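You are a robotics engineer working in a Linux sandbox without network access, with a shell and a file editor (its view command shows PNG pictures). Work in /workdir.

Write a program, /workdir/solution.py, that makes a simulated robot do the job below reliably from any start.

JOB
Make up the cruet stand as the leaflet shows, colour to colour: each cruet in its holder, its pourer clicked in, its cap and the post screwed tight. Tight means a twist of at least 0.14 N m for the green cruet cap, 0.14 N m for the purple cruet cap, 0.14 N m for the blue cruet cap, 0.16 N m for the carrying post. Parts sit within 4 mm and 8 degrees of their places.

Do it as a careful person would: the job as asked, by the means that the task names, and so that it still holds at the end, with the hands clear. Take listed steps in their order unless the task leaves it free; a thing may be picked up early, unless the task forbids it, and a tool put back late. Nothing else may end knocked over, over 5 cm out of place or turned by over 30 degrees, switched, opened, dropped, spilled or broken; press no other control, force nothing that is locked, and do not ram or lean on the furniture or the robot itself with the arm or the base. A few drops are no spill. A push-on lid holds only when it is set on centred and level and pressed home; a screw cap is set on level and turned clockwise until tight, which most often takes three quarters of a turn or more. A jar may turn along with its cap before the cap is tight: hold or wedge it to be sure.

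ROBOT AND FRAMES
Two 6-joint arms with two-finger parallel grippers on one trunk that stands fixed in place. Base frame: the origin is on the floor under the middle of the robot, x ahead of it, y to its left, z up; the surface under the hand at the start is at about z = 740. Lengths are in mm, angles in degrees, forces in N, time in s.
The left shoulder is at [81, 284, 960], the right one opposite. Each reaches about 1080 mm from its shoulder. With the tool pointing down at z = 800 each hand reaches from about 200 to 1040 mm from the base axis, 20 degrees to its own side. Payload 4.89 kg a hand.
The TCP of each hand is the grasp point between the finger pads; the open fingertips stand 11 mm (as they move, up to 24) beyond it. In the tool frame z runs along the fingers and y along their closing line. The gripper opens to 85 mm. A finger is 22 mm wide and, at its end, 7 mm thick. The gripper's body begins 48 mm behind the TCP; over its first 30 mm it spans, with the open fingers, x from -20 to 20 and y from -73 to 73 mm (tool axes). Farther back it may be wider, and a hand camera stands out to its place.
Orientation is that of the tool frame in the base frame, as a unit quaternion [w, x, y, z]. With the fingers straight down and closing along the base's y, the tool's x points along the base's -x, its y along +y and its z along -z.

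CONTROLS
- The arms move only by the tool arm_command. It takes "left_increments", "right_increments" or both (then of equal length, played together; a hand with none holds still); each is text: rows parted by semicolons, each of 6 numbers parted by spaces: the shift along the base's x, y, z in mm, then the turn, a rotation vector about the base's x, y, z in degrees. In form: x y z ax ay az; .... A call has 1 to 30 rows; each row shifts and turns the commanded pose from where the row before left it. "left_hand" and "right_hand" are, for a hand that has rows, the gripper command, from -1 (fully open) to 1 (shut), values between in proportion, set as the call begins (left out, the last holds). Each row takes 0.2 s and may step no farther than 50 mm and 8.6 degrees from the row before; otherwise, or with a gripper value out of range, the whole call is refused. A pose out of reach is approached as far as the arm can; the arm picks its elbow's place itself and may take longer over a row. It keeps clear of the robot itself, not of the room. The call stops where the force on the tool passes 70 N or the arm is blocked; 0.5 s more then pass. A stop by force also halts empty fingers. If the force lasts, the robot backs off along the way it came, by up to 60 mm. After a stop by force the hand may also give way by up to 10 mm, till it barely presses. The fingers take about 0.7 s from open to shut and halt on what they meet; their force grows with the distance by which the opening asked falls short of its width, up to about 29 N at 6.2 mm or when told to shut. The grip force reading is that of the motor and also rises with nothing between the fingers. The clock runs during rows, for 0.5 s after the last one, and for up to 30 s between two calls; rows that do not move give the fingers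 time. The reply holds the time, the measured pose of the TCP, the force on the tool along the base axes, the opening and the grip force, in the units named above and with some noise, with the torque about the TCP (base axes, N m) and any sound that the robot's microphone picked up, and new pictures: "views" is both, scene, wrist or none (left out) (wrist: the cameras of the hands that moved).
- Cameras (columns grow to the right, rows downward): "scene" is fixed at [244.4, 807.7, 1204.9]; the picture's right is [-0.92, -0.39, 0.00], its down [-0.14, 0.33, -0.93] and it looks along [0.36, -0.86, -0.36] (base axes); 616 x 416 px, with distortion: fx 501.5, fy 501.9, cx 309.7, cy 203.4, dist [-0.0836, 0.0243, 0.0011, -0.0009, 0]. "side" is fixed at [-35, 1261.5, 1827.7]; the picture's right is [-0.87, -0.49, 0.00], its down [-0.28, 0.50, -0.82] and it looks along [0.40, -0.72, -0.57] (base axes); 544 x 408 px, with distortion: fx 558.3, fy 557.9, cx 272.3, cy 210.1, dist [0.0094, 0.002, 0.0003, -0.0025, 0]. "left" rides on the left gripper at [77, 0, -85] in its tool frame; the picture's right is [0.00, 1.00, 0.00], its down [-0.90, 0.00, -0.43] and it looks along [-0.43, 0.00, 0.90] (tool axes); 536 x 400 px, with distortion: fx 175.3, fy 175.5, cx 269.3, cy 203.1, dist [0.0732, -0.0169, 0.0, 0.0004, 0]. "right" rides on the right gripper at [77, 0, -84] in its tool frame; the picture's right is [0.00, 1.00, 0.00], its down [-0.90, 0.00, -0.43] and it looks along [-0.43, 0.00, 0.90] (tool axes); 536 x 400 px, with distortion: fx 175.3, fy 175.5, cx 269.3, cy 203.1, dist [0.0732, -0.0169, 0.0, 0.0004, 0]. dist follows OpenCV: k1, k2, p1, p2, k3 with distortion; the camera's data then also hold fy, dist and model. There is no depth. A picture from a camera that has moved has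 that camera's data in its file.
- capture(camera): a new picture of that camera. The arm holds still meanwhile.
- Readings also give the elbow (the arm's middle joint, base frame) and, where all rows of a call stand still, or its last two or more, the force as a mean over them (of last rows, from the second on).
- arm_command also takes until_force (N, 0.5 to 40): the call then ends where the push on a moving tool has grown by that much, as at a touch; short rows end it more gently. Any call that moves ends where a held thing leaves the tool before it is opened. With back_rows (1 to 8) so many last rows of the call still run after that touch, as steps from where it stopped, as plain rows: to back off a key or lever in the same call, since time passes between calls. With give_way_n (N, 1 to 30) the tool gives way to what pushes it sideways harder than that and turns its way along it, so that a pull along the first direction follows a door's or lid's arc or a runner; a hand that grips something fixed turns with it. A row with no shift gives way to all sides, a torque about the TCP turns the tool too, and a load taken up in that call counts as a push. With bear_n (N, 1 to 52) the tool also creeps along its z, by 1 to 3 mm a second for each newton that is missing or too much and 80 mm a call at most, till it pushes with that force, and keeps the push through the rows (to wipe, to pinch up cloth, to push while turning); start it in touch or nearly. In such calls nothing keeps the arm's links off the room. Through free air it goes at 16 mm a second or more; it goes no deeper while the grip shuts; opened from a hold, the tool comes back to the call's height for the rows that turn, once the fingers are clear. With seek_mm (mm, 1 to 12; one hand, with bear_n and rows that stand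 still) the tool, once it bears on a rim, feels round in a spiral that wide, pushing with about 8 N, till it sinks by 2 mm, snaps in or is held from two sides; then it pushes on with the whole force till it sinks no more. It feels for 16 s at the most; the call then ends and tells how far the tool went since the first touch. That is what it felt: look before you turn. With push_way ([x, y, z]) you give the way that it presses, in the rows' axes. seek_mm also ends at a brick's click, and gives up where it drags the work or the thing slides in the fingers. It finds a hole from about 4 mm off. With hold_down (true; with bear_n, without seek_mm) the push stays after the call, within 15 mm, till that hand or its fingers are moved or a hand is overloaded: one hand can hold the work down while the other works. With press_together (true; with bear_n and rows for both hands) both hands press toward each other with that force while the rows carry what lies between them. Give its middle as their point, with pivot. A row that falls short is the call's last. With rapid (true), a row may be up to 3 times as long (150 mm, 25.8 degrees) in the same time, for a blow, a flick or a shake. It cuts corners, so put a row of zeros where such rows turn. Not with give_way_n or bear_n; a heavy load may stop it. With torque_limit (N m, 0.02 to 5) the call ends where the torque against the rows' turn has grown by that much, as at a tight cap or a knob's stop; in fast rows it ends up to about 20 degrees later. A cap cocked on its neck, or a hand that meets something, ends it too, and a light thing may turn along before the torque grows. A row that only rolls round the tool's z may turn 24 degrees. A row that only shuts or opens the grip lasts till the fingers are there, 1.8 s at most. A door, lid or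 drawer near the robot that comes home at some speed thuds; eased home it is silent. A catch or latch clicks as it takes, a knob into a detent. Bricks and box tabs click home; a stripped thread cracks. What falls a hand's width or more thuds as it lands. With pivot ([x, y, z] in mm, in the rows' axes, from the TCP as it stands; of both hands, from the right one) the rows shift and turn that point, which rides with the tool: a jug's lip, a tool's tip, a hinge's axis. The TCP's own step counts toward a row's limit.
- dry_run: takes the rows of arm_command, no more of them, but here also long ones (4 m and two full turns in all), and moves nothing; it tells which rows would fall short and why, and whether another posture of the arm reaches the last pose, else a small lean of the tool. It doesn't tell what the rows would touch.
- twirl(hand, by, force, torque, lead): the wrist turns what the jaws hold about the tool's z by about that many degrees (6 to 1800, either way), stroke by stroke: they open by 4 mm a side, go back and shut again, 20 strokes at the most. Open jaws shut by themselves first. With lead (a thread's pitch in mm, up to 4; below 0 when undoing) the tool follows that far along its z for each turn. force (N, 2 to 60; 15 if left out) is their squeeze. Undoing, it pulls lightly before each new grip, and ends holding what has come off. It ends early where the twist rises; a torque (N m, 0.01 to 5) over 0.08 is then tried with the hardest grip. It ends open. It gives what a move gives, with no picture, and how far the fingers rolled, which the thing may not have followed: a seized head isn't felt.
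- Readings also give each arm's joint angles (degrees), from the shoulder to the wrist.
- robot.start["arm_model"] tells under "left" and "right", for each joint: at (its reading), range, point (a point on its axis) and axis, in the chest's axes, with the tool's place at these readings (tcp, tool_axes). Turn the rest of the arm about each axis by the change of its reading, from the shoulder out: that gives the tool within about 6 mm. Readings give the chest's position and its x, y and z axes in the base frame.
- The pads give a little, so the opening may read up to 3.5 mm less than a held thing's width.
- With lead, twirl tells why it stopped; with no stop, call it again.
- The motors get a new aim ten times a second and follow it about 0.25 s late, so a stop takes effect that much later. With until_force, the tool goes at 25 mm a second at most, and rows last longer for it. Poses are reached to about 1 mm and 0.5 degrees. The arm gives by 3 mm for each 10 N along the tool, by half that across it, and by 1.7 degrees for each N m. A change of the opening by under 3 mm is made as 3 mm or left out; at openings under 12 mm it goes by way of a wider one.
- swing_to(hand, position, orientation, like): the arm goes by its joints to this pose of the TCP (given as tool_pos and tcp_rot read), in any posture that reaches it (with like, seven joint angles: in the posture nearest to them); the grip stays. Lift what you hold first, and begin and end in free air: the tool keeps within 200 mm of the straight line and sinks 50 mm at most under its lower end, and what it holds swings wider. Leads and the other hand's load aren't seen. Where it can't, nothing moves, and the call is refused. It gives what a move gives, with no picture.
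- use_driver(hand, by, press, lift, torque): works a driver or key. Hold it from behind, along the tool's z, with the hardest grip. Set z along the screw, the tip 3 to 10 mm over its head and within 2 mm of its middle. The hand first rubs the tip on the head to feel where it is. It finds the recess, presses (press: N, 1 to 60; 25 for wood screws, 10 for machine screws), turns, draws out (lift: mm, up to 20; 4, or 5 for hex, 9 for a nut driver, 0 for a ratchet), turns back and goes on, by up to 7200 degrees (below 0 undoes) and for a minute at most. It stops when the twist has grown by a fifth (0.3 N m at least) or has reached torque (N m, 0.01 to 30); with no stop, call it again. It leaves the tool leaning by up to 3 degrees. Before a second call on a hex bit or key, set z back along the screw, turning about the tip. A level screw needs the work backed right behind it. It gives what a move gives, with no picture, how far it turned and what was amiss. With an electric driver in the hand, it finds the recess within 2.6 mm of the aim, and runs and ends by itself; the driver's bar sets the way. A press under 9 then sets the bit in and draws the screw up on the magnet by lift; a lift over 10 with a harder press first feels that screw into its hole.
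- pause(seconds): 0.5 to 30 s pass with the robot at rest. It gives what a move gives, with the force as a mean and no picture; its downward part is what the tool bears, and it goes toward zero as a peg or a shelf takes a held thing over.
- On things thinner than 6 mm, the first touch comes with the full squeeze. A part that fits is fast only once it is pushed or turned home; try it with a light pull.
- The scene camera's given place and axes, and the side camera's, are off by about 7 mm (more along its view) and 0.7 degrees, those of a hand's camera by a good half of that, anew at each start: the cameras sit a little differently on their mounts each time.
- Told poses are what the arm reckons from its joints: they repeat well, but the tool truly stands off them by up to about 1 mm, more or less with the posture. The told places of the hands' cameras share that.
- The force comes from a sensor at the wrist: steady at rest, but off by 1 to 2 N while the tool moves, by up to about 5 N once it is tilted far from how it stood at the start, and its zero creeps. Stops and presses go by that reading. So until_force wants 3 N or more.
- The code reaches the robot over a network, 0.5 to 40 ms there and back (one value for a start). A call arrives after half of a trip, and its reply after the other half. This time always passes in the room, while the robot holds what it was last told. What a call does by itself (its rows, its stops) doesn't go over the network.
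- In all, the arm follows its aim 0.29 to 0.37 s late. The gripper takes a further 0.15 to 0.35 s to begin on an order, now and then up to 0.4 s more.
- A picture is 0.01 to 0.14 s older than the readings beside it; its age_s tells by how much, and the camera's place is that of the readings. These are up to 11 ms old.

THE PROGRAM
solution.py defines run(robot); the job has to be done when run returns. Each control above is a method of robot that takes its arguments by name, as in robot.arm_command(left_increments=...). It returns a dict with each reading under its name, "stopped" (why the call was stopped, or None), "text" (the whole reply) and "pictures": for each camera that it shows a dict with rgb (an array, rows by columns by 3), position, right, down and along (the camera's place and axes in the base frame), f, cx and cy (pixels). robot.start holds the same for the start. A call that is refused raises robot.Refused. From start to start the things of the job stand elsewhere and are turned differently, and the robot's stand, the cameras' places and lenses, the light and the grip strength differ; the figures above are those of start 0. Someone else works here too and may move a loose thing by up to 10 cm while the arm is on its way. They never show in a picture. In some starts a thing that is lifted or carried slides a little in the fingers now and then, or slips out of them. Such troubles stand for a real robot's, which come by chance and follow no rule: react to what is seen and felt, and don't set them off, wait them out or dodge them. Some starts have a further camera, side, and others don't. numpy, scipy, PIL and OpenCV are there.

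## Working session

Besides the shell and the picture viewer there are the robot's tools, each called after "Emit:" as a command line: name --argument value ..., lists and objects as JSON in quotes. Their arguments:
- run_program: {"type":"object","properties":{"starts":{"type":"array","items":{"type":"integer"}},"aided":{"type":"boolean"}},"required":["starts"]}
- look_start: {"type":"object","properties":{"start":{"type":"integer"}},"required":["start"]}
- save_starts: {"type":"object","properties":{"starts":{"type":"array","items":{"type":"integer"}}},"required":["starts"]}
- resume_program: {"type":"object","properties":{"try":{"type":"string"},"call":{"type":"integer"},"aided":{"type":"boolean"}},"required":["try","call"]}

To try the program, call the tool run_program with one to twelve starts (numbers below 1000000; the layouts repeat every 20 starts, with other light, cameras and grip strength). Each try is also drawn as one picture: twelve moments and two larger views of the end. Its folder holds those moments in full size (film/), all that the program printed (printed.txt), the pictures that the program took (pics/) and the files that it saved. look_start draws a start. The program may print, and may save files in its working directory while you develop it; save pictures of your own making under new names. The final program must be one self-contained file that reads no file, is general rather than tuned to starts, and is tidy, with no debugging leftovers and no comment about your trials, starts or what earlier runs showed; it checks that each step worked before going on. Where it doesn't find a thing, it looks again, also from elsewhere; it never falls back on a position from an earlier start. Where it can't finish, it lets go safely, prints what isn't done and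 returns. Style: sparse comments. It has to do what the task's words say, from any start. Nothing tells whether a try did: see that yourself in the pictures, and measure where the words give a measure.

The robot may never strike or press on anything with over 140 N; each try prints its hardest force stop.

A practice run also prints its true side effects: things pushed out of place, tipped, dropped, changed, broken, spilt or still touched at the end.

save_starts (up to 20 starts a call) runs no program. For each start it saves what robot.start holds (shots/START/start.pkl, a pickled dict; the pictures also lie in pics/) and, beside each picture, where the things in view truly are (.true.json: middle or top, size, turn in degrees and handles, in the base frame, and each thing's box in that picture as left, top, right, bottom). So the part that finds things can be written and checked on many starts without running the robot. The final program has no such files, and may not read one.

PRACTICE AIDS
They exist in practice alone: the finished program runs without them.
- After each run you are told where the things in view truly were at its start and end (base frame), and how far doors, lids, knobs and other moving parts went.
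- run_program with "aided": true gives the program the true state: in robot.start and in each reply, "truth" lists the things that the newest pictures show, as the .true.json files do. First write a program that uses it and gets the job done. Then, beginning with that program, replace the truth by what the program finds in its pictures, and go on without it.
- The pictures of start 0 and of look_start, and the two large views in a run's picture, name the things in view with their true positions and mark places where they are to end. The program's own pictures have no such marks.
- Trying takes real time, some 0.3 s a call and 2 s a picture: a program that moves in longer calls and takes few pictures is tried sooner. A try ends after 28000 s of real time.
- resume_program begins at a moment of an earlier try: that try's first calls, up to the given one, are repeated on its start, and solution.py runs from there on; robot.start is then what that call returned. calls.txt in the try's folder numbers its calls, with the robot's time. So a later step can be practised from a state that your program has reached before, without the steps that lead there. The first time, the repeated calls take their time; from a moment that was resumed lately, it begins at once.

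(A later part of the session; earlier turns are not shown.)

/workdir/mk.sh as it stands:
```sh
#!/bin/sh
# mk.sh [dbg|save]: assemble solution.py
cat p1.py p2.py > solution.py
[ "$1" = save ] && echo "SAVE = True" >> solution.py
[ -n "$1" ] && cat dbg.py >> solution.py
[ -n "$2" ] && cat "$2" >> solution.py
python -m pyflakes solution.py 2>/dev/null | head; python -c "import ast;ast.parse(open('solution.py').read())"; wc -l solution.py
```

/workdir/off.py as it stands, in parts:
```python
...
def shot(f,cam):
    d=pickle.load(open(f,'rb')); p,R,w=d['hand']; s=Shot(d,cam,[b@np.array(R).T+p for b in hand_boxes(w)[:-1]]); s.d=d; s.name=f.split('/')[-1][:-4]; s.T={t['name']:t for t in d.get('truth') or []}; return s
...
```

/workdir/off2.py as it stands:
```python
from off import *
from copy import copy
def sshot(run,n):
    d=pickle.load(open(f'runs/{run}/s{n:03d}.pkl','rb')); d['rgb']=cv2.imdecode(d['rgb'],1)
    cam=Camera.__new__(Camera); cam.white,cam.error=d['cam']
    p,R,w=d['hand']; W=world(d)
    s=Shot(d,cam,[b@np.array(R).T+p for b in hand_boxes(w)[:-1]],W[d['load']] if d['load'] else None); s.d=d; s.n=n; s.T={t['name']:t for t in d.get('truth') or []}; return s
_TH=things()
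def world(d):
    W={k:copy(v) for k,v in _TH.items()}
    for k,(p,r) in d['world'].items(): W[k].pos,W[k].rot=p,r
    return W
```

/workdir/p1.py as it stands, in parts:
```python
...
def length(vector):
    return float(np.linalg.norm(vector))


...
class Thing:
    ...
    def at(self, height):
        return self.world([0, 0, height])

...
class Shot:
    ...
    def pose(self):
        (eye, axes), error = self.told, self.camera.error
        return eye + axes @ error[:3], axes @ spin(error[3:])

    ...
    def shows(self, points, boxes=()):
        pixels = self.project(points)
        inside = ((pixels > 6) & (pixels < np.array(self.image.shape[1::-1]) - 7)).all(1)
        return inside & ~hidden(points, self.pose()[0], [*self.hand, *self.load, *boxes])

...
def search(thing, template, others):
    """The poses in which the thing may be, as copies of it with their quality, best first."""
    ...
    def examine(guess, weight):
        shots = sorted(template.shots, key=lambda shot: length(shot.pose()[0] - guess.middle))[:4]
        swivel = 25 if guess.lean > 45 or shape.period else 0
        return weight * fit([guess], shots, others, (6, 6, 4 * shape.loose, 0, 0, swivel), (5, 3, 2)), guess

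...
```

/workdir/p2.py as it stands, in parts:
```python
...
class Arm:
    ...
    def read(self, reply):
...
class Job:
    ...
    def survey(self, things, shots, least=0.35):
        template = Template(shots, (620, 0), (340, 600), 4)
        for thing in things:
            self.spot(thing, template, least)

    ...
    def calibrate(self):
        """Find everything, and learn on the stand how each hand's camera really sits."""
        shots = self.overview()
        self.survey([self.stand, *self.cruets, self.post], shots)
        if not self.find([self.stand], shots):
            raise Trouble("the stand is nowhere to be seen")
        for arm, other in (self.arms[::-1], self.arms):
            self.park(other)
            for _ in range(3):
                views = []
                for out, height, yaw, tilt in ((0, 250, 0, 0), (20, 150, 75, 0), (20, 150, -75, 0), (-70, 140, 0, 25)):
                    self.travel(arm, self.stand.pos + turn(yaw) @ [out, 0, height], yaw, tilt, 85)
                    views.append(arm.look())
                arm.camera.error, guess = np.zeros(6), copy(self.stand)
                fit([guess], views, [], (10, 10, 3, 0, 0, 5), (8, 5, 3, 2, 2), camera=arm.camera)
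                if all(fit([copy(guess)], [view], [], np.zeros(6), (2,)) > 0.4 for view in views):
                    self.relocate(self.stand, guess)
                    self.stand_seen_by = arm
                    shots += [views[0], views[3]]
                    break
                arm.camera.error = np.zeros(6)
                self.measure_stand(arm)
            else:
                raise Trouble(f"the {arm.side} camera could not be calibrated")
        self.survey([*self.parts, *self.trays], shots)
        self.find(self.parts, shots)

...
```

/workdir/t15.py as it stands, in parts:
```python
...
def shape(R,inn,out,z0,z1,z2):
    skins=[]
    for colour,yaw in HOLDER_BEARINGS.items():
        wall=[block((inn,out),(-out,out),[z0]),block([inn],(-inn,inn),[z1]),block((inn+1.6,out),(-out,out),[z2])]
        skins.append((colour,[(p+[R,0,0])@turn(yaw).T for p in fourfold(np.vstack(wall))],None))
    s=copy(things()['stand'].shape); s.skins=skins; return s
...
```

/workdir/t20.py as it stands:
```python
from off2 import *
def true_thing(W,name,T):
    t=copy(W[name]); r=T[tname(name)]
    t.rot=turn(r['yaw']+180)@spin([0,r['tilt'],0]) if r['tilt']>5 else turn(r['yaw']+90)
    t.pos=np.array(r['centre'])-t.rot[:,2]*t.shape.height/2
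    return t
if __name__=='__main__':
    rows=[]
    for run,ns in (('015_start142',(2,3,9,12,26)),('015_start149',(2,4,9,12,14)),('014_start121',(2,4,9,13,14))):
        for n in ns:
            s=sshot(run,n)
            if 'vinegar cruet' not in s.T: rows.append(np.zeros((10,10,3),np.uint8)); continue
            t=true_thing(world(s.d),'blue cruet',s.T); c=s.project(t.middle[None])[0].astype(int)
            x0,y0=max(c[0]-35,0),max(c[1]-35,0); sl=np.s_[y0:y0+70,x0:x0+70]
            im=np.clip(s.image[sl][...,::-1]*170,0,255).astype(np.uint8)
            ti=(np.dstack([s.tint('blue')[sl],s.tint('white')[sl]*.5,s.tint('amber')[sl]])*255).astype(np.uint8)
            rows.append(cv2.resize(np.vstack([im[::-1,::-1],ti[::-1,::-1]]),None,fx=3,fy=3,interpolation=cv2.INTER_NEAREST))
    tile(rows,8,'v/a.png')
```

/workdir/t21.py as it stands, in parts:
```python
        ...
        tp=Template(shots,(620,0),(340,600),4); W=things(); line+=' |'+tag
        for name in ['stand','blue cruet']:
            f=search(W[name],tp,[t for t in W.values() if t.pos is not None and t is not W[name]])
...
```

```bash
cd /workdir && python - <<'E'
s=open('p1.py').read()
s=s.replace('''        shots = sorted(template.shots, key=lambda shot: length(shot.pose()[0] - guess.middle))[:4]
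''','''        head = guess.at(0.8 * shape.height)[None]
        shots = sorted(template.shots, key=lambda shot: (not shot.shows(head)[0], length(shot.pose()[0] - head)))[:4]
''')
open('p1.py','w').write(s)
s=open('p2.py').read()
s=s.replace('''        self.survey([*self.parts, *self.trays], shots)
''','''        self.survey(self.parts, shots)
        self.survey(self.trays, shots, 0.25)
''')
open('p2.py','w').write(s)
E
./mk.sh save; sed -i "s/for name in \['stand','blue cruet'\]/for name in ['stand','blue cruet','green cruet','purple cruet','post']/" t21.py
export OMP_NUM_THREADS=1; (timeout 560 python t21.py 0 > v/t21_0.txt 2>&1 & timeout 560 python t21.py 1 > v/t21_1.txt 2>&1; wait); cat v/t21_0.txt v/t21_1.txt | python -c "
import sys,re
for part in (1,2):
    L=open('v/t21_0.txt').read().splitlines()+open('v/t21_1.txt').read().splitlines()
    for n in ('st','bl','gr','pu','po'):
        v=sorted(re.search(n+r' (\S+)',l.split('|')[part]).group(1) for l in L); print(part,n,v[:7])
"
```

```text
1269 solution.py
1 st ['0.39/0.05', '0.40/0.05', '0.41/0.03', '0.42/0.05', '0.42/0.06', '0.44/0.03', '0.44/0.03']
1 bl ['0.32/0.22', '0.43/0.12', '0.43/0.21', '0.47/0.28', '0.51/0.19', '0.51/0.24', '0.52/0.09']
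1 gr ['0.17/0.13(!487)', '0.18/0.13(!147)', '0.23/0.20', '0.30/0.21', '0.31/0.28', '0.32/0.13', '0.37/0.18']
1 pu ['0.09/0.08(!668)', '0.13/0.10(!638)', '0.14/0.14(!400)', '0.15/0.13(!614)', '0.19/0.18(!327)', '0.20/0.14', '0.22/0.10(!346)']
1 po ['0.51/0.41', '0.62/0.34(!13)', '0.65/0.11', '0.66/0.27', '0.67/0.41', '0.69/0.15', '0.71/0.12']
2 st ['0.69/0.04', '0.69/0.06', '0.69/0.07', '0.71/0.06', '0.73/0.08', '0.74/0.07', '0.75/0.05']
2 bl ['0.49/0.21', '0.50/0.15', '0.51/0.16', '0.52/0.16', '0.53/0.19', '0.53/0.19', '0.54/0.15']
2 gr ['0.42/0.11', '0.42/0.23', '0.44/0.17', '0.44/0.22', '0.45/0.12', '0.46/0.26', '0.50/0.25']
2 pu ['0.38/0.11', '0.40/0.14', '0.40/0.20', '0.43/0.22', '0.45/0.16', '0.46/0.25', '0.47/0.19']
2 po ['0.58/0.09', '0.59/0.13', '0.70/0.14', '0.70/0.15', '0.71/0.13', '0.75/0.06', '0.78/0.14']
```

Emit:
run_program --starts '[160,161,162,163,164,165,166,167,168,169,175,182]' --aided true

```text
start 160: the program ran to its end; ended at 989 s after 428 calls; force stops 0; side effects: none; picture: runs/016_start160/film.png
truly, at the start (base frame, mm): cruet stand middle [647.0, 73.0, 758.0], turned -96.0 degrees; light soy cruet middle [569.0, 269.0, 800.0], turned -81.0 degrees; dark soy cruet middle [553.0, 368.0, 800.0], turned -81.0 degrees; vinegar cruet middle [668.0, 286.0, 800.0], turned -81.0 degrees; green pourer middle [555.0, -97.0, 758.0], turned 90.0 degrees; green cruet cap middle [650.0, -165.0, 764.0], turned 90.0 degrees; purple pourer middle [555.0, -165.0, 758.0], turned 90.0 degrees; purple cruet cap middle [650.0, -233.0, 764.0], turned 90.0 degrees; blue pourer middle [559.0, -314.0, 751.0], turned 126.0 degrees; blue cruet cap middle [650.0, -97.0, 764.0], turned 90.0 degrees; carrying post middle [655.0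, 390.0, 839.0], turned 99.0 degrees; orange tray middle [605.0, -165.0, 747.0], turned -90.0 degrees; cream tray middle [610.0, 327.0, 752.0], turned -81.0 degrees; leaflet middle [880.0, 85.0, 873.0], turned -90.0 degrees
truly, at the end (base frame, mm): cruet stand middle [647.0, 73.0, 758.0], turned -96.0 degrees; light soy cruet middle [624.0, 126.0, 812.0], turned -69.0 degrees; dark soy cruet middle [613.0, 26.0, 812.0], turned -129.0 degrees; vinegar cruet middle [705.0, 67.0, 812.0], turned -99.0 degrees; green pourer middle [624.0, 126.0, 875.0], turned 117.0 degrees; green cruet cap middle [624.0, 126.0, 874.0], turned 57.0 degrees; purple pourer middle [613.0, 26.0, 875.0], turned 58.0 degrees; purple cruet cap middle [613.0, 26.0, 874.0], turned 87.0 degrees; blue pourer middle [705.0, 67.0, 875.0], turned 127.0 degrees; blue cruet cap middle [705.0, 67.0, 874.0], turned 79.0 degrees; carrying post middle [647.0, 73.0, 851.0], turned 107.0 degrees; cream tray middle [610.0, 327.0, 752.0], turned -81.0 degrees; orange tray middle [605.0, -165.0, 747.0], turned -90.0 degrees
The cruet stand is made up.

start 161: the program ran to its end; ended at 971 s after 433 calls; force stops 0; side effects: none; picture: runs/016_start161/film.png
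truly, at the start (base frame, mm): cruet stand middle [619.0, -10.0, 758.0], turned -90.0 degrees; light soy cruet middle [606.0, 230.0, 800.0], turned -108.0 degrees; dark soy cruet middle [636.0, 326.0, 800.0], turned -108.0 degrees; vinegar cruet middle [701.0, 200.0, 800.0], turned -108.0 degrees; green pourer middle [605.0, -197.0, 758.0], turned 90.0 degrees; green cruet cap middle [700.0, -265.0, 764.0], turned 90.0 degrees; purple pourer middle [605.0, -265.0, 758.0], turned 90.0 degrees; purple cruet cap middle [700.0, -333.0, 764.0], turned 90.0 degrees; blue pourer middle [563.0, -286.0, 755.0], turned -70.0 degrees; blue cruet cap middle [700.0, -197.0, 764.0], turned 90.0 degrees; carrying post middle [738.0, 299.0, 839.0], turned 72.0 degrees; cream tray middle [669.0, 263.0, 752.0], turned -108.0 degrees; orange tray middle [655.0, -265.0, 747.0], turned -90.0 degrees; leaflet middle [930.0, -15.0, 873.0], turned -90.0 degrees
truly, at the end (base frame, mm): cruet stand middle [619.0, -10.0, 758.0], turned -90.0 degrees; light soy cruet middle [590.0, 40.0, 812.0], turned -62.0 degrees; dark soy cruet middle [590.0, -60.0, 812.0], turned -122.0 degrees; vinegar cruet middle [677.0, -10.0, 812.0], turned -92.0 degrees; green pourer middle [590.0, 40.0, 875.0], turned 117.0 degrees; green cruet cap middle [590.0, 40.0, 874.0], turned 117.0 degrees; purple pourer middle [590.0, -60.0, 875.0], turned 57.0 degrees; purple cruet cap middle [590.0, -60.0, 874.0], turned 88.0 degrees; blue pourer middle [677.0, -10.0, 875.0], turned 76.0 degrees; blue cruet cap middle [677.0, -10.0, 874.0], turned 87.0 degrees; carrying post middle [619.0, -10.0, 851.0], turned 78.0 degrees; orange tray middle [655.0, -265.0, 747.0], turned -90.0 degrees; cream tray middle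 [669.0, 263.0, 752.0], turned -108.0 degrees
The cruet stand is made up.

start 162: the program ran to its end; ended at 1323 s after 641 calls; force stops 0; side effects: none; picture: runs/016_start162/film.png
truly, at the start (base frame, mm): cruet stand middle [606.0, -52.0, 758.0], turned 84.0 degrees; light soy cruet middle [605.0, 135.0, 800.0], turned -90.0 degrees; dark soy cruet middle [605.0, 235.0, 800.0], turned -90.0 degrees; vinegar cruet middle [705.0, 135.0, 800.0], turned -90.0 degrees; green pourer middle [610.0, -243.0, 758.0], turned 94.0 degrees; green cruet cap middle [709.0, -305.0, 764.0], turned 94.0 degrees; purple pourer middle [615.0, -311.0, 758.0], turned 94.0 degrees; purple cruet cap middle [714.0, -372.0, 764.0], turned 94.0 degrees; blue pourer middle [578.0, -347.0, 755.0], turned -56.0 degrees; blue cruet cap middle [705.0, -237.0, 764.0], turned 94.0 degrees; carrying post middle [710.0, 240.0, 839.0], turned 90.0 degrees; cream tray middle [655.0, 185.0, 752.0], turned -90.0 degrees; orange tray middle [664.0, -307.0, 747.0], turned -86.0 degrees
truly, at the end (base frame, mm): cruet stand middle [607.0, -52.0, 758.0], turned 84.0 degrees; light soy cruet middle [630.0, -105.0, 812.0], turned -69.0 degrees; dark soy cruet middle [641.0, -5.0, 812.0], turned -129.0 degrees; vinegar cruet middle [549.0, -46.0, 812.0], turned -99.0 degrees; green pourer middle [630.0, -105.0, 875.0], turned 125.0 degrees; green cruet cap middle [630.0, -105.0, 874.0], turned 130.0 degrees; purple pourer middle [641.0, -5.0, 875.0], turned 62.0 degrees; purple cruet cap middle [641.0, -5.0, 874.0], turned 102.0 degrees; blue pourer middle [549.0, -46.0, 875.0], turned -156.0 degrees; blue cruet cap middle [549.0, -46.0, 874.0], turned 104.0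 degrees; carrying post middle [607.0, -52.0, 851.0], turned 95.0 degrees; orange tray middle [629.0, -264.0, 747.0], turned -79.0 degrees; cream tray middle [655.0, 185.0, 752.0], turned -90.0 degrees
the blue pourer left the fingers
the blue pourer left the fingers
the blue pourer left the fingers
The cruet stand is made up.

start 163: the program ran to its end; ended at 981 s after 423 calls; force stops 0; side effects: none; picture: runs/016_start163/film.png
truly, at the start (base frame, mm): cruet stand middle [602.0, -11.0, 758.0], turned -99.0 degrees; light soy cruet middle [557.0, 188.0, 800.0], turned -87.0 degrees; dark soy cruet middle [553.0, 288.0, 800.0], turned -87.0 degrees; vinegar cruet middle [657.0, 193.0, 800.0], turned -87.0 degrees; green pourer middle [559.0, -188.0, 758.0], turned 87.0 degrees; green cruet cap middle [650.0, -261.0, 764.0], turned 87.0 degrees; purple pourer middle [555.0, -256.0, 758.0], turned 87.0 degrees; purple cruet cap middle [646.0, -329.0, 764.0], turned 87.0 degrees; blue pourer middle [541.0, -349.0, 755.0], turned -30.0 degrees; blue cruet cap middle [654.0, -194.0, 764.0], turned 87.0 degrees; carrying post middle [657.0, 298.0, 839.0], turned 93.0 degrees; cream tray middle [605.0, 240.0, 752.0], turned -87.0 degrees; orange tray middle [605.0, -259.0, 747.0], turned -93.0 degrees; leaflet middle [841.0, -6.0, 873.0], turned -89.0 degrees
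truly, at the end (base frame, mm): cruet stand middle [602.0, -11.0, 758.0], turned -99.0 degrees; light soy cruet middle [581.0, 43.0, 812.0], turned -72.0 degrees; dark soy cruet middle [565.0, -56.0, 812.0], turned -132.0 degrees; vinegar cruet middle [659.0, -20.0, 812.0], turned -102.0 degrees; green pourer middle [581.0, 43.0, 875.0], turned 71.0 degrees; green cruet cap middle [581.0, 43.0, 874.0], turned 84.0 degrees; purple pourer middle [565.0, -56.0, 875.0], turned 56.0 degrees; purple cruet cap middle [565.0, -56.0, 874.0], turned 84.0 degrees; blue pourer middle [659.0, -20.0, 875.0], turned 98.0 degrees; blue cruet cap middle [659.0, -20.0, 874.0], turned 81.0 degrees; carrying post middle [602.0, -11.0, 851.0], turned 106.0 degrees; orange tray middle [605.0, -259.0, 747.0], turned -93.0 degrees; cream tray middle [605.0, 240.0, 752.0], turned -87.0 degrees
The cruet stand is made up.

start 164: the program ran to its end; ended at 1022 s after 465 calls; force stops 0; side effects: none; picture: runs/016_start164/film.png
truly, at the start (base frame, mm): cruet stand middle [783.0, -13.0, 758.0], turned -101.0 degrees; light soy cruet middle [720.0, 186.0, 800.0], turned -91.0 degrees; dark soy cruet middle [723.0, 286.0, 800.0], turned -91.0 degrees; vinegar cruet middle [820.0, 184.0, 800.0], turned -91.0 degrees; green pourer middle [718.0, -189.0, 758.0], turned 88.0 degrees; green cruet cap middle [810.0, -260.0, 764.0], turned 88.0 degrees; purple pourer middle [715.0, -257.0, 758.0], turned 88.0 degrees; purple cruet cap middle [808.0, -328.0, 764.0], turned 88.0 degrees; blue pourer middle [501.0, -296.0, 751.0], turned 158.0 degrees; blue cruet cap middle [813.0, -192.0, 764.0], turned 88.0 degrees; carrying post middle [828.0, 289.0, 839.0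], turned 89.0 degrees; orange tray middle [765.0, -259.0, 747.0], turned -92.0 degrees; cream tray middle [771.0, 235.0, 752.0], turned -91.0 degrees
truly, at the end (base frame, mm): cruet stand middle [784.0, -13.0, 758.0], turned -101.0 degrees; light soy cruet middle [764.0, 41.0, 812.0], turned -73.0 degrees; dark soy cruet middle [746.0, -57.0, 812.0], turned -133.0 degrees; vinegar cruet middle [841.0, -24.0, 812.0], turned -103.0 degrees; green pourer middle [764.0, 41.0, 875.0], turned 93.0 degrees; green cruet cap middle [764.0, 41.0, 874.0], turned 83.0 degrees; purple pourer middle [746.0, -57.0, 875.0], turned 55.0 degrees; purple cruet cap middle [746.0, -57.0, 874.0], turned 85.0 degrees; blue pourer middle [841.0, -24.0, 875.0], turned 116.0 degrees; blue cruet cap middle [841.0, -24.0, 874.0], turned 86.0 degrees; carrying post middle [784.0, -13.0, 851.0], turned 95.0 degrees
the left arm did not arrive
The cruet stand is made up.

start 165: the program ran to its end; ended at 960 s after 424 calls; force stops 0; side effects: none; picture: runs/016_start165/film.png
truly, at the start (base frame, mm): cruet stand middle [732.0, -33.0, 758.0], turned -91.0 degrees; light soy cruet middle [734.0, 211.0, 800.0], turned -96.0 degrees; dark soy cruet middle [743.0, 310.0, 800.0], turned -96.0 degrees; vinegar cruet middle [833.0, 201.0, 800.0], turned -96.0 degrees; green pourer middle [705.0, -197.0, 758.0], turned 90.0 degrees; green cruet cap middle [800.0, -265.0, 764.0], turned 90.0 degrees; purple pourer middle [705.0, -265.0, 758.0], turned 90.0 degrees; purple cruet cap middle [800.0, -333.0, 764.0], turned 90.0 degrees; blue pourer middle [697.0, -342.0, 755.0], turned 119.0 degrees; blue cruet cap middle [800.0, -197.0, 764.0], turned 90.0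 degrees; carrying post middle [848.0, 305.0, 839.0], turned 84.0 degrees; cream tray middle [788.0, 256.0, 752.0], turned -96.0 degrees
truly, at the end (base frame, mm): cruet stand middle [733.0, -33.0, 758.0], turned -91.0 degrees; light soy cruet middle [705.0, 18.0, 812.0], turned -64.0 degrees; dark soy cruet middle [702.0, -82.0, 812.0], turned -124.0 degrees; vinegar cruet middle [790.0, -34.0, 812.0], turned -93.0 degrees; green pourer middle [705.0, 18.0, 875.0], turned 118.0 degrees; green cruet cap middle [705.0, 18.0, 874.0], turned 118.0 degrees; purple pourer middle [702.0, -82.0, 875.0], turned 60.0 degrees; purple cruet cap middle [702.0, -82.0, 874.0], turned 87.0 degrees; blue pourer middle [790.0, -34.0, 875.0], turned 56.0 degrees; blue cruet cap middle [790.0, -34.0, 874.0], turned 89.0 degrees; carrying post middle [733.0, -33.0, 851.0], turned 89.0 degrees
The cruet stand is made up.

start 166: the program ran to its end; ended at 1004 s after 441 calls; force stops 0; side effects: none; picture: runs/016_start166/film.png
truly, at the start (base frame, mm): cruet stand middle [651.0, 19.0, 758.0], turned -91.0 degrees; light soy cruet middle [551.0, 254.0, 800.0], turned -94.0 degrees; dark soy cruet middle [559.0, 354.0, 800.0], turned -94.0 degrees; vinegar cruet middle [651.0, 246.0, 800.0], turned -94.0 degrees; green pourer middle [574.0, -153.0, 758.0], turned 93.0 degrees; green cruet cap middle [672.0, -216.0, 764.0], turned 93.0 degrees; purple pourer middle [578.0, -221.0, 758.0], turned 93.0 degrees; purple cruet cap middle [676.0, -284.0, 764.0], turned 93.0 degrees; blue pourer middle [548.0, -304.0, 755.0], turned 52.0 degrees; blue cruet cap middle [669.0, -149.0, 764.0], turned 93.0 degrees; carrying post middle [664.0, 351.0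, 839.0], turned 86.0 degrees; cream tray middle [605.0, 300.0, 752.0], turned -94.0 degrees; orange tray middle [627.0, -219.0, 747.0], turned -87.0 degrees
truly, at the end (base frame, mm): cruet stand middle [651.0, 19.0, 758.0], turned -91.0 degrees; light soy cruet middle [623.0, 70.0, 812.0], turned -64.0 degrees; dark soy cruet middle [621.0, -30.0, 812.0], turned -124.0 degrees; vinegar cruet middle [709.0, 18.0, 812.0], turned -94.0 degrees; green pourer middle [623.0, 70.0, 875.0], turned 120.0 degrees; green cruet cap middle [623.0, 70.0, 874.0], turned 129.0 degrees; purple pourer middle [621.0, -30.0, 875.0], turned 60.0 degrees; purple cruet cap middle [621.0, -30.0, 874.0], turned 83.0 degrees; blue pourer middle [709.0, 18.0, 875.0], turned 98.0 degrees; blue cruet cap middle [709.0, 18.0, 874.0], turned 121.0 degrees; carrying post middle [651.0, 19.0, 851.0], turned 85.0 degrees; cream tray middle [605.0, 300.0, 752.0], turned -94.0 degrees; orange tray middle [627.0, -219.0, 747.0], turned -87.0 degrees
the purple cap is no longer where it was
The cruet stand is made up.

start 167: the program ran to its end; ended at 939 s after 412 calls; force stops 0; side effects: none; picture: runs/016_start167/film.png
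truly, at the start (base frame, mm): cruet stand middle [599.0, -62.0, 758.0], turned -89.0 degrees; light soy cruet middle [557.0, 143.0, 800.0], turned -89.0 degrees; dark soy cruet middle [556.0, 243.0, 800.0], turned -89.0 degrees; vinegar cruet middle [657.0, 144.0, 800.0], turned -89.0 degrees; green pourer middle [571.0, -233.0, 758.0], turned 85.0 degrees; green cruet cap middle [660.0, -308.0, 764.0], turned 85.0 degrees; purple pourer middle [566.0, -301.0, 758.0], turned 85.0 degrees; purple cruet cap middle [655.0, -376.0, 764.0], turned 85.0 degrees; blue pourer middle [465.0, -434.0, 751.0], turned -23.0 degrees; blue cruet cap middle [666.0, -241.0, 764.0], turned 85.0 degrees; carrying post middle [660.0, 249.0, 839.0], turned 91.0 degrees; orange tray middle [615.0, -305.0, 747.0], turned -95.0 degrees; cream tray middle [606.0, 193.0, 752.0], turned -89.0 degrees; leaflet middle [863.0, -98.0, 873.0], turned -87.0 degrees
truly, at the end (base frame, mm): cruet stand middle [599.0, -63.0, 758.0], turned -89.0 degrees; light soy cruet middle [569.0, -13.0, 812.0], turned -62.0 degrees; dark soy cruet middle [571.0, -113.0, 812.0], turned -122.0 degrees; vinegar cruet middle [657.0, -62.0, 812.0], turned -92.0 degrees; green pourer middle [569.0, -13.0, 875.0], turned 112.0 degrees; green cruet cap middle [569.0, -13.0, 874.0], turned 83.0 degrees; purple pourer middle [571.0, -113.0, 875.0], turned 53.0 degrees; purple cruet cap middle [571.0, -113.0, 874.0], turned 81.0 degrees; blue pourer middle [657.0, -62.0, 875.0], turned 106.0 degrees; blue cruet cap middle [657.0, -62.0, 874.0], turned 82.0 degrees; carrying post middle [599.0, -63.0, 851.0], turned 96.0 degrees; orange tray middle [615.0, -305.0, 747.0], turned -95.0 degrees; cream tray middle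 [606.0, 193.0, 752.0], turned -89.0 degrees
The cruet stand is made up.

start 168: the program ran to its end; ended at 950 s after 427 calls; force stops 0; side effects: none; picture: runs/016_start168/film.png
truly, at the start (base frame, mm): cruet stand middle [741.0, -61.0, 758.0], turned -102.0 degrees; light soy cruet middle [663.0, 148.0, 800.0], turned -95.0 degrees; dark soy cruet middle [671.0, 248.0, 800.0], turned -95.0 degrees; vinegar cruet middle [763.0, 140.0, 800.0], turned -95.0 degrees; green pourer middle [655.0, -247.0, 758.0], turned 90.0 degrees; green cruet cap middle [750.0, -315.0, 764.0], turned 90.0 degrees; purple pourer middle [655.0, -315.0, 758.0], turned 90.0 degrees; purple cruet cap middle [750.0, -383.0, 764.0], turned 90.0 degrees; blue pourer middle [668.0, -447.0, 751.0], turned -23.0 degrees; blue cruet cap middle [750.0, -247.0, 764.0], turned 90.0 degrees; carrying post middle [776.0, 245.0, 839.0], turned 85.0 degrees; cream tray middle [717.0, 194.0, 752.0], turned -95.0 degrees; orange tray middle [705.0, -315.0, 747.0], turned -90.0 degrees
truly, at the end (base frame, mm): cruet stand middle [742.0, -61.0, 758.0], turned -102.0 degrees; light soy cruet middle [724.0, -6.0, 812.0], turned -74.0 degrees; dark soy cruet middle [703.0, -104.0, 812.0], turned -134.0 degrees; vinegar cruet middle [798.0, -73.0, 812.0], turned -104.0 degrees; green pourer middle [724.0, -6.0, 875.0], turned 87.0 degrees; green cruet cap middle [724.0, -6.0, 874.0], turned 87.0 degrees; purple pourer middle [703.0, -104.0, 875.0], turned 57.0 degrees; purple cruet cap middle [703.0, -104.0, 874.0], turned 87.0 degrees; blue pourer middle [798.0, -73.0, 875.0], turned 66.0 degrees; blue cruet cap middle [798.0, -73.0, 874.0], turned 87.0 degrees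; carrying post middle [742.0, -61.0, 851.0], turned 91.0 degrees; orange tray middle [705.0, -315.0, 747.0], turned -90.0 degrees
The cruet stand is made up.

start 169: the program ran to its end; ended at 993 s after 426 calls; force stops 0; side effects: none; picture: runs/016_start169/film.png
truly, at the start (base frame, mm): cruet stand middle [642.0, -115.0, 758.0], turned -4.0 degrees; light soy cruet middle [672.0, 77.0, 800.0], turned -90.0 degrees; dark soy cruet middle [672.0, 177.0, 800.0], turned -90.0 degrees; vinegar cruet middle [772.0, 77.0, 800.0], turned -90.0 degrees; green pourer middle [655.0, -297.0, 758.0], turned 90.0 degrees; green cruet cap middle [750.0, -365.0, 764.0], turned 90.0 degrees; purple pourer middle [655.0, -365.0, 758.0], turned 90.0 degrees; purple cruet cap middle [750.0, -433.0, 764.0], turned 90.0 degrees; blue pourer middle [619.0, -447.0, 755.0], turned 126.0 degrees; blue cruet cap middle [750.0, -297.0, 764.0], turned 90.0 degrees; carrying post middle [777.0, 182.0, 839.0], turned 90.0 degrees; orange tray middle [705.0, -365.0, 747.0], turned -90.0 degrees
truly, at the end (base frame, mm): cruet stand middle [643.0, -115.0, 758.0], turned -4.0 degrees; light soy cruet middle [590.0, -140.0, 812.0], turned -67.0 degrees; dark soy cruet middle [691.0, -147.0, 812.0], turned -127.0 degrees; vinegar cruet middle [647.0, -57.0, 812.0], turned -97.0 degrees; green pourer middle [590.0, -140.0, 875.0], turned 108.0 degrees; green cruet cap middle [590.0, -140.0, 874.0], turned 120.0 degrees; purple pourer middle [691.0, -147.0, 875.0], turned 54.0 degrees; purple cruet cap middle [691.0, -147.0, 874.0], turned 89.0 degrees; blue pourer middle [647.0, -57.0, 875.0], turned 122.0 degrees; blue cruet cap middle [647.0, -57.0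, 874.0], turned 89.0 degrees; carrying post middle [643.0, -115.0, 851.0], turned 95.0 degrees; orange tray middle [711.0, -363.0, 747.0], turned -88.0 degrees
The cruet stand is made up.

start 175: the program ran to its end; ended at 934 s after 411 calls; force stops 0; side effects: none; picture: runs/016_start175/film.png
truly, at the start (base frame, mm): cruet stand middle [581.0, 3.0, 758.0], turned -90.0 degrees; light soy cruet middle [565.0, 202.0, 800.0], turned -92.0 degrees; dark soy cruet middle [569.0, 301.0, 800.0], turned -92.0 degrees; vinegar cruet middle [665.0, 197.0, 800.0], turned -92.0 degrees; green pourer middle [566.0, -193.0, 758.0], turned 82.0 degrees; green cruet cap middle [651.0, -273.0, 764.0], turned 82.0 degrees; purple pourer middle [557.0, -261.0, 758.0], turned 82.0 degrees; purple cruet cap middle [641.0, -341.0, 764.0], turned 82.0 degrees; blue pourer middle [527.0, -316.0, 755.0], turned 55.0 degrees; blue cruet cap middle [660.0, -206.0, 764.0], turned 82.0 degrees; carrying post middle [674.0, 302.0, 839.0], turned 88.0 degrees; orange tray middle [606.0, -267.0, 747.0], turned -98.0 degrees; cream tray middle [617.0, 249.0, 752.0], turned -92.0 degrees; leaflet middle [845.0, 33.0, 873.0], turned -90.0 degrees
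truly, at the end (base frame, mm): cruet stand middle [581.0, 3.0, 758.0], turned -90.0 degrees; light soy cruet middle [553.0, 53.0, 812.0], turned -63.0 degrees; dark soy cruet middle [552.0, -47.0, 812.0], turned -123.0 degrees; vinegar cruet middle [639.0, 2.0, 812.0], turned -93.0 degrees; green pourer middle [553.0, 53.0, 875.0], turned 106.0 degrees; green cruet cap middle [553.0, 53.0, 874.0], turned 46.0 degrees; purple pourer middle [552.0, -47.0, 875.0], turned 44.0 degrees; purple cruet cap middle [552.0, -47.0, 874.0], turned 78.0 degrees; blue pourer middle [639.0, 2.0, 875.0], turned 99.0 degrees; blue cruet cap middle [639.0, 2.0, 874.0], turned 49.0 degrees; carrying post middle [581.0, 3.0, 851.0], turned 88.0 degrees; orange tray middle [606.0, -267.0, 747.0], turned -98.0 degrees; cream tray middle [617.0, 249.0, 752.0], turned -92.0 degrees
The cruet stand is made up.

start 182: the program ran to its end; ended at 986 s after 430 calls; force stops 0; side effects: none; picture: runs/016_start182/film.png
truly, at the start (base frame, mm): cruet stand middle [606.0, -52.0, 758.0], turned 84.0 degrees; light soy cruet middle [605.0, 135.0, 800.0], turned -90.0 degrees; dark soy cruet middle [605.0, 235.0, 800.0], turned -90.0 degrees; vinegar cruet middle [705.0, 135.0, 800.0], turned -90.0 degrees; green pourer middle [610.0, -243.0, 758.0], turned 94.0 degrees; green cruet cap middle [709.0, -305.0, 764.0], turned 94.0 degrees; purple pourer middle [615.0, -311.0, 758.0], turned 94.0 degrees; purple cruet cap middle [714.0, -372.0, 764.0], turned 94.0 degrees; blue pourer middle [578.0, -347.0, 755.0], turned -56.0 degrees; blue cruet cap middle [705.0, -237.0, 764.0], turned 94.0 degrees; carrying post middle [710.0, 240.0, 839.0], turned 90.0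 degrees; cream tray middle [655.0, 185.0, 752.0], turned -90.0 degrees; orange tray middle [664.0, -307.0, 747.0], turned -86.0 degrees
truly, at the end (base frame, mm): cruet stand middle [607.0, -52.0, 758.0], turned 84.0 degrees; light soy cruet middle [630.0, -105.0, 812.0], turned -69.0 degrees; dark soy cruet middle [641.0, -6.0, 812.0], turned -129.0 degrees; vinegar cruet middle [549.0, -46.0, 812.0], turned -99.0 degrees; green pourer middle [630.0, -105.0, 875.0], turned 124.0 degrees; green cruet cap middle [630.0, -105.0, 874.0], turned 121.0 degrees; purple pourer middle [641.0, -6.0, 875.0], turned 61.0 degrees; purple cruet cap middle [641.0, -6.0, 874.0], turned 91.0 degrees; blue pourer middle [549.0, -46.0, 875.0], turned 99.0 degrees; blue cruet cap middle [549.0, -46.0, 874.0], turned 91.0 degrees; carrying post middle [607.0, -52.0, 851.0], turned 95.0 degrees; orange tray middle [664.0, -307.0, 747.0], turned -86.0 degrees; cream tray middle [655.0, 185.0, 752.0], turned -90.0 degrees
The cruet stand is made up.
```

```bash
cd /workdir; awk '/MOUNT blue pourer/,/MOUNT blue cap/' runs/016_start162/log.txt | grep -v "fit-held\|  fit \(green\|purple\|cream\|blue cap\)" | cut -c1-190 | head -90; grep -n "orange tray" runs/016_start162/log.txt | grep TRUTH
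```

```text
 298.9 MOUNT blue pourer call 188
 310.2     search blue pourer [55, 56] q 0.74 alt 0.71 err [ 0.8 -0.1 -0.5] tilt 89/90 cpu 0.4
 310.2     search purple cap [55, 56] q 0.00 alt 0.00 err [ 1.4 -2.  -1.6] tilt 0/0 cpu 0.1
 310.2       fit orange tray [55, 56] q 0.78 moved [0.4 0.8 0. ] rot [0.  0.  0.2] err [ 1.9 -0.5  0. ] tilt 0/0
 315.7       fit blue pourer [57] q 0.69 moved [-0.5 -0.9  0. ] rot [0. 0. 0.] err [ 0.3 -1.  -0.5] tilt 89/90
 318.2   feel False at [ 577.4 -349.   771.4] from goal [-0.4  0.2  1. ] F [0.  0.2 0.3]
 318.2       fit blue pourer [58] q 0.64 moved [-0.6 -1.2  0. ] rot [0. 0. 0.] err [ 0.2 -1.3 -0.5] tilt 89/90
 318.2       fit blue pourer [55, 56, 58] q 0.70 moved [-0.7  0.1  1.1] rot [0. 0. 0.] err [0.1 0.  0.6] tilt 89/90
 324.0    TRUTH green cruet cap [709.0, -305.0, 764.0] -> [721.0, -317.0, 764.0] 0
 324.0    TRUTH purple cruet cap [714.0, -372.0, 764.0] -> [720.0, -385.0, 764.0] 0
 324.0    TRUTH blue cruet cap [705.0, -237.0, 764.0] -> [723.0, -251.0, 764.0] 0
 324.0    TRUTH orange tray [664.0, -307.0, 747.0] -> [675.0, -314.0, 747.0] 0
 324.0   took blue pourer right yaw -90 tilt 0 w 26.8 load [-11.4   7.3  16.1] call 201
 325.4    TRUTH green cruet cap [721.0, -317.0, 764.0] -> [719.0, -316.0, 777.0] 12
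 325.4    TRUTH purple cruet cap [720.0, -385.0, 764.0] -> [718.0, -385.0, 777.0] 12
 325.4    TRUTH blue cruet cap [723.0, -251.0, 764.0] -> [722.0, -251.0, 776.0] 12
 325.4    TRUTH orange tray [675.0, -314.0, 747.0] -> [671.0, -314.0, 770.0] 12
 331.0    TRUTH green cruet cap [719.0, -316.0, 777.0] -> [676.0, -254.0, 764.0] 0
 331.0    TRUTH purple cruet cap [718.0, -385.0, 777.0] -> [696.0, -313.0, 764.0] 0
 331.0    TRUTH blue cruet cap [722.0, -251.0, 776.0] -> [663.0, -208.0, 761.0] 90
 331.0    TRUTH orange tray [671.0, -314.0, 770.0] -> [629.0, -264.0, 747.0] 0
 333.6   feel False at [ 409.4 -149.7  776.1] from goal [-1.2  0.6  0. ] F [0.2 0.5 0.3]
 334.8   feel True at [ 409.6 -149.5  774.1] from goal [-1.   0.8 36. ] F [ 0.1 -0.3  0.6]
 336.1    TRUTH blue pourer [413.0, -148.0, 752.0] -> [420.0, -136.0, 753.0] 64
 343.7     search blue pourer [60, 61] q 0.79 alt 0.65 err [ 0.2 -0.7  0.2] tilt 64/64 cpu 0.4
 348.1       fit blue pourer [62] q 0.82 moved [0.2 0.2 0. ] rot [0. 0. 0.] err [ 0.5 -0.5  0.2] tilt 64/64
 350.7   feel False at [ 419.3 -135.6  769.1] from goal [-0.3 -0.8  0.4] F [ 0.2 -0.8  0. ]
 350.7       fit blue pourer [63] q 0.85 moved [ 0.8 -0.3  0. ] rot [0. 0. 0.] err [ 1.1 -1.   0.2] tilt 64/64
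 350.7       fit blue pourer [60, 61, 63] q 0.80 moved [ 0.7 -0.2 -0.2] rot [0. 0. 0.] err [ 0.9 -0.9 -0. ] tilt 64/64
 352.4   took blue pourer right yaw -54 tilt 0 w 22.8 load [11.7  0.  22.4] call 219
 355.9     stopped: stopped in row 7 (right hand): the held thing left the tool; the commanded pose is now the measured one
 357.2    TRUTH blue pourer [412.0, 2.0, 753.0] -> [413.0, 14.0, 751.0] 128
 357.2 TROUBLE the blue pourer left the fingers call 222
 368.0     search blue pourer [65, 66] q 0.20 alt 0.16 err [-3.2 -8.6  1.9] tilt 89/128 cpu 0.3
 374.1     search blue pourer [67, 68] q 0.29 alt 0.26 err [-3.1 -7.5  3.1] tilt 89/128 cpu 0.3
 398.9     search blue pourer [69, 70, 71, 72] q 0.71 alt 0.69 err [-0.5 -1.6  1.9] tilt 64/128 cpu 1.0
 421.2     search blue pourer [73, 74] q 0.56 alt 0.55 err [-1.  -1.3  2.8] tilt 64/128 cpu 0.3
 424.2       fit blue pourer [75] q 0.53 moved [ 0.5 -0.4  0. ] rot [0. 0. 0.] err [-0.5 -1.7  2.8] tilt 64/128
 426.7   feel False at [412.6  13.7 769.1] from goal [-0.6  1.3 -0.2] F [ 0.5 -0.1 -0.6]
 426.7       fit blue pourer [76] q 0.51 moved [0.7 0.1 0. ] rot [0. 0. 0.] err [-0.3 -1.3  2.8] tilt 64/128
 426.7       fit blue pourer [73, 74, 76] q 0.56 moved [ 0.3  0.3 -0.3] rot [0. 0. 0.] err [-0.7 -1.1  2.6] tilt 64/128
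 428.1    TRUTH blue pourer [413.0, 14.0, 751.0] -> [413.0, 16.0, 752.0] 132
 428.1   took blue pourer left yaw -11 tilt 0 w 24.8 load [-13.   -0.   23.2] call 264
 435.7   feel False at [409.7 152.4 778.5] from goal [-0.3  1.2  0. ] F [ 0.3 -0.4 -0.3]
 437.5   feel True at [409.5 153.  770.7] from goal [-0.5  1.8 30.2] F [ 0.4 -0.1  0.2]
 438.8    TRUTH blue pourer [412.0, 153.0, 752.0] -> [412.0, 151.0, 751.0] 128
 447.4     search blue pourer [78, 79] q 0.83 alt 0.82 err [-0.5  0.9  0.7] tilt 64/128 cpu 0.4
 450.3       fit blue pourer [80] q 0.71 moved [ 0.3 -0.4  0. ] rot [0. 0. 0.] err [-0.2  0.5  0.7] tilt 64/128
 452.8   feel False at [413.  152.  766.8] from goal [ 0.4  0.2 -0.4] F [ 0.5 -0.2 -0.4]
 452.8       fit blue pourer [81] q 0.63 moved [ 0.6 -1.1  0. ] rot [0. 0. 0.] err [ 0.  -0.2  0.7] tilt 64/128
 452.8       fit blue pourer [78, 79, 81] q 0.70 moved [-0.  -0.3  0.4] rot [0. 0. 0.] err [-0.6  0.6  1. ] tilt 64/128
 454.4   took blue pourer left yaw -7 tilt 0 w 24.0 load [-11.6   0.1  21.2] call 282
 455.7     stopped: stopped in row 4 (left hand): the held thing left the tool; the commanded pose is now the measured one
 457.0 TROUBLE the blue pourer left the fingers call 284
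 465.5     search blue pourer [83, 84] q 0.82 alt 0.69 err [-1.1  0.   2.8] tilt 63/128 cpu 0.4
 467.4       fit blue pourer [85] q 0.84 moved [ 0.3 -0.2  0. ] rot [0. 0. 0.] err [-0.8 -0.2  2.8] tilt 63/128
 469.9   feel False at [416.6 150.5 769.2] from goal [ 0.5 -0.3 -0.1] F [ 0.8  0.3 -0.9]
 469.9       fit blue pourer [86] q 0.69 moved [ 0.6 -0.5  0. ] rot [0. 0. 0.] err [-0.5 -0.5  2.8] tilt 63/128
 469.9       fit blue pourer [83, 84, 86] q 0.73 moved [-0.1 -0.2  0.2] rot [0. 0. 0.] err [-1.2 -0.2  3. ] tilt 63/128
 472.1   took blue pourer left yaw -11 tilt 0 w 22.8 load [-11.2  -0.1  21.6] call 297
 479.5   feel False at [410.  148.8 776.9] from goal [-0.1 -0.6 -0. ] F [-0.3 -0.5 -0.8]
 481.3   feel True at [410.  148.8 769.1] from goal [-0.1 -0.6 30.2] F [ 0.  -0.5 -0.5]
 492.2     search blue pourer [88, 89] q 0.65 alt 0.62 err [ 1.6 -0.4  0.4] tilt 89/127 cpu 0.3
 497.0       fit blue pourer [90] q 0.47 moved [-1.3 -0.5  0. ] rot [0. 0. 0.] err [ 0.3 -0.9  0.4] tilt 89/127
 499.5   feel False at [411.3 149.8 767.3] from goal [ 0.2 -0.1 -0.2] F [ 0.9  0.5 -1. ]
 499.5       fit blue pourer [91] q 0.43 moved [-0.6  1.5  0. ] rot [0. 0. 0.] err [0.9 1.2 0.4] tilt 89/127
 499.5       fit blue pourer [88, 89, 91] q 0.55 moved [-0.3  0.1  0.5] rot [0. 0. 0.] err [ 1.3 -0.3  0.9] tilt 89/127
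 501.7   took blue pourer left yaw 68 tilt 0 w 24.0 load [-13.2   0.   15.4] call 316
 511.4   feel False at [410.6 150.2 775.6] from goal [0.6 0.2 0.3] F [ 0.1  0.  -0.4]
 513.2   feel True at [410.7 149.8 767.2] from goal [ 0.7 -0.2 29.9] F [-0.3  0.4  0.4]
 514.5    TRUTH blue pourer [410.0, 151.0, 751.0] -> [417.0, 156.0, 751.0] 127
 524.1     search blue pourer [93, 94] q 0.61 alt 0.52 err [0.6 0.4 0.5] tilt 89/127 cpu 0.3
 527.4       fit blue pourer [95] q 0.51 moved [ 0.  -0.3  0. ] rot [0. 0. 0.] err [0.6 0.1 0.5] tilt 89/127
 529.9   feel False at [420.  157.1 767.7] from goal [1.2 1.2 0.1] F [ 0.   1.6 -1.1]
 529.9       fit blue pourer [96] q 0.48 moved [ 1.4 -0.7  0. ] rot [0. 0. 0.] err [ 2.  -0.2  0.5] tilt 89/127
 529.9       fit blue pourer [93, 94, 96] q 0.55 moved [ 0.2 -0.1  0.1] rot [0. 0. 0.] err [0.8 0.4 0.6] tilt 89/127
 531.9   took blue pourer left yaw -23 tilt 0 w 23.6 load [-12.7   0.   16.2] call 335
 535.9     stopped: stopped in row 10 (left hand): the held thing left the tool; the commanded pose is now the measured one
 537.1    TRUTH blue pourer [462.0, -29.0, 756.0] -> [461.0, -24.0, 753.0] 64
 537.1 TROUBLE the blue pourer left the fingers call 338
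 547.7     search blue pourer [98, 99] q 0.00 alt 0.00 err [-48.5 178.4 -11. ] tilt 89/64 cpu 0.1
 553.6     search blue pourer [100, 101] q 0.00 alt 0.00 err [-48.5 178.4 -11. ] tilt 89/64 cpu 0.1
 573.4     search blue pourer [102, 103, 104, 105] q 0.89 alt 0.77 err [ 0.4  0.5 -0.5] tilt 64/64 cpu 0.8
 586.2     search blue pourer [106, 107] q 0.78 alt 0.62 err [ 0.8  0.6 -0.6] tilt 64/64 cpu 0.3
 589.8       fit blue pourer [108] q 0.89 moved [ 0.1 -0.3  0. ] rot [0. 0. 0.] err [ 0.9  0.3 -0.6] tilt 64/64
 592.3   feel False at [461.6 -25.5 767.9] from goal [-0.3  0.3  0.4] F [-0.9  0.1  0.9]
 592.3       fit blue pourer [109] q 0.61 moved [ 0.4 -0.   0. ] rot [0. 0. 0.] err [ 1.3  0.6 -0.6] tilt 64/64
 592.3       fit blue pourer [106, 107, 109] q 0.75 moved [-0.2 -0.   0.7] rot [0. 0. 0.] err [0.6 0.6 0. ] tilt 64/64
 594.5   took blue pourer right yaw -31 tilt 0 w 25.2 load [-8.7 -9.3 21.3] call 376
 604.8   feel False at [ 409.6 -150.6  777.1] from goal [0.  0.2 0.5] F [-0.1  0.6  0.9]
142: 324.0    TRUTH orange tray [664.0, -307.0, 747.0] -> [675.0, -314.0, 747.0] 0
148: 325.4    TRUTH orange tray [675.0, -314.0, 747.0] -> [671.0, -314.0, 770.0] 12
152: 331.0    TRUTH orange tray [671.0, -314.0, 770.0] -> [629.0, -264.0, 747.0] 0
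```

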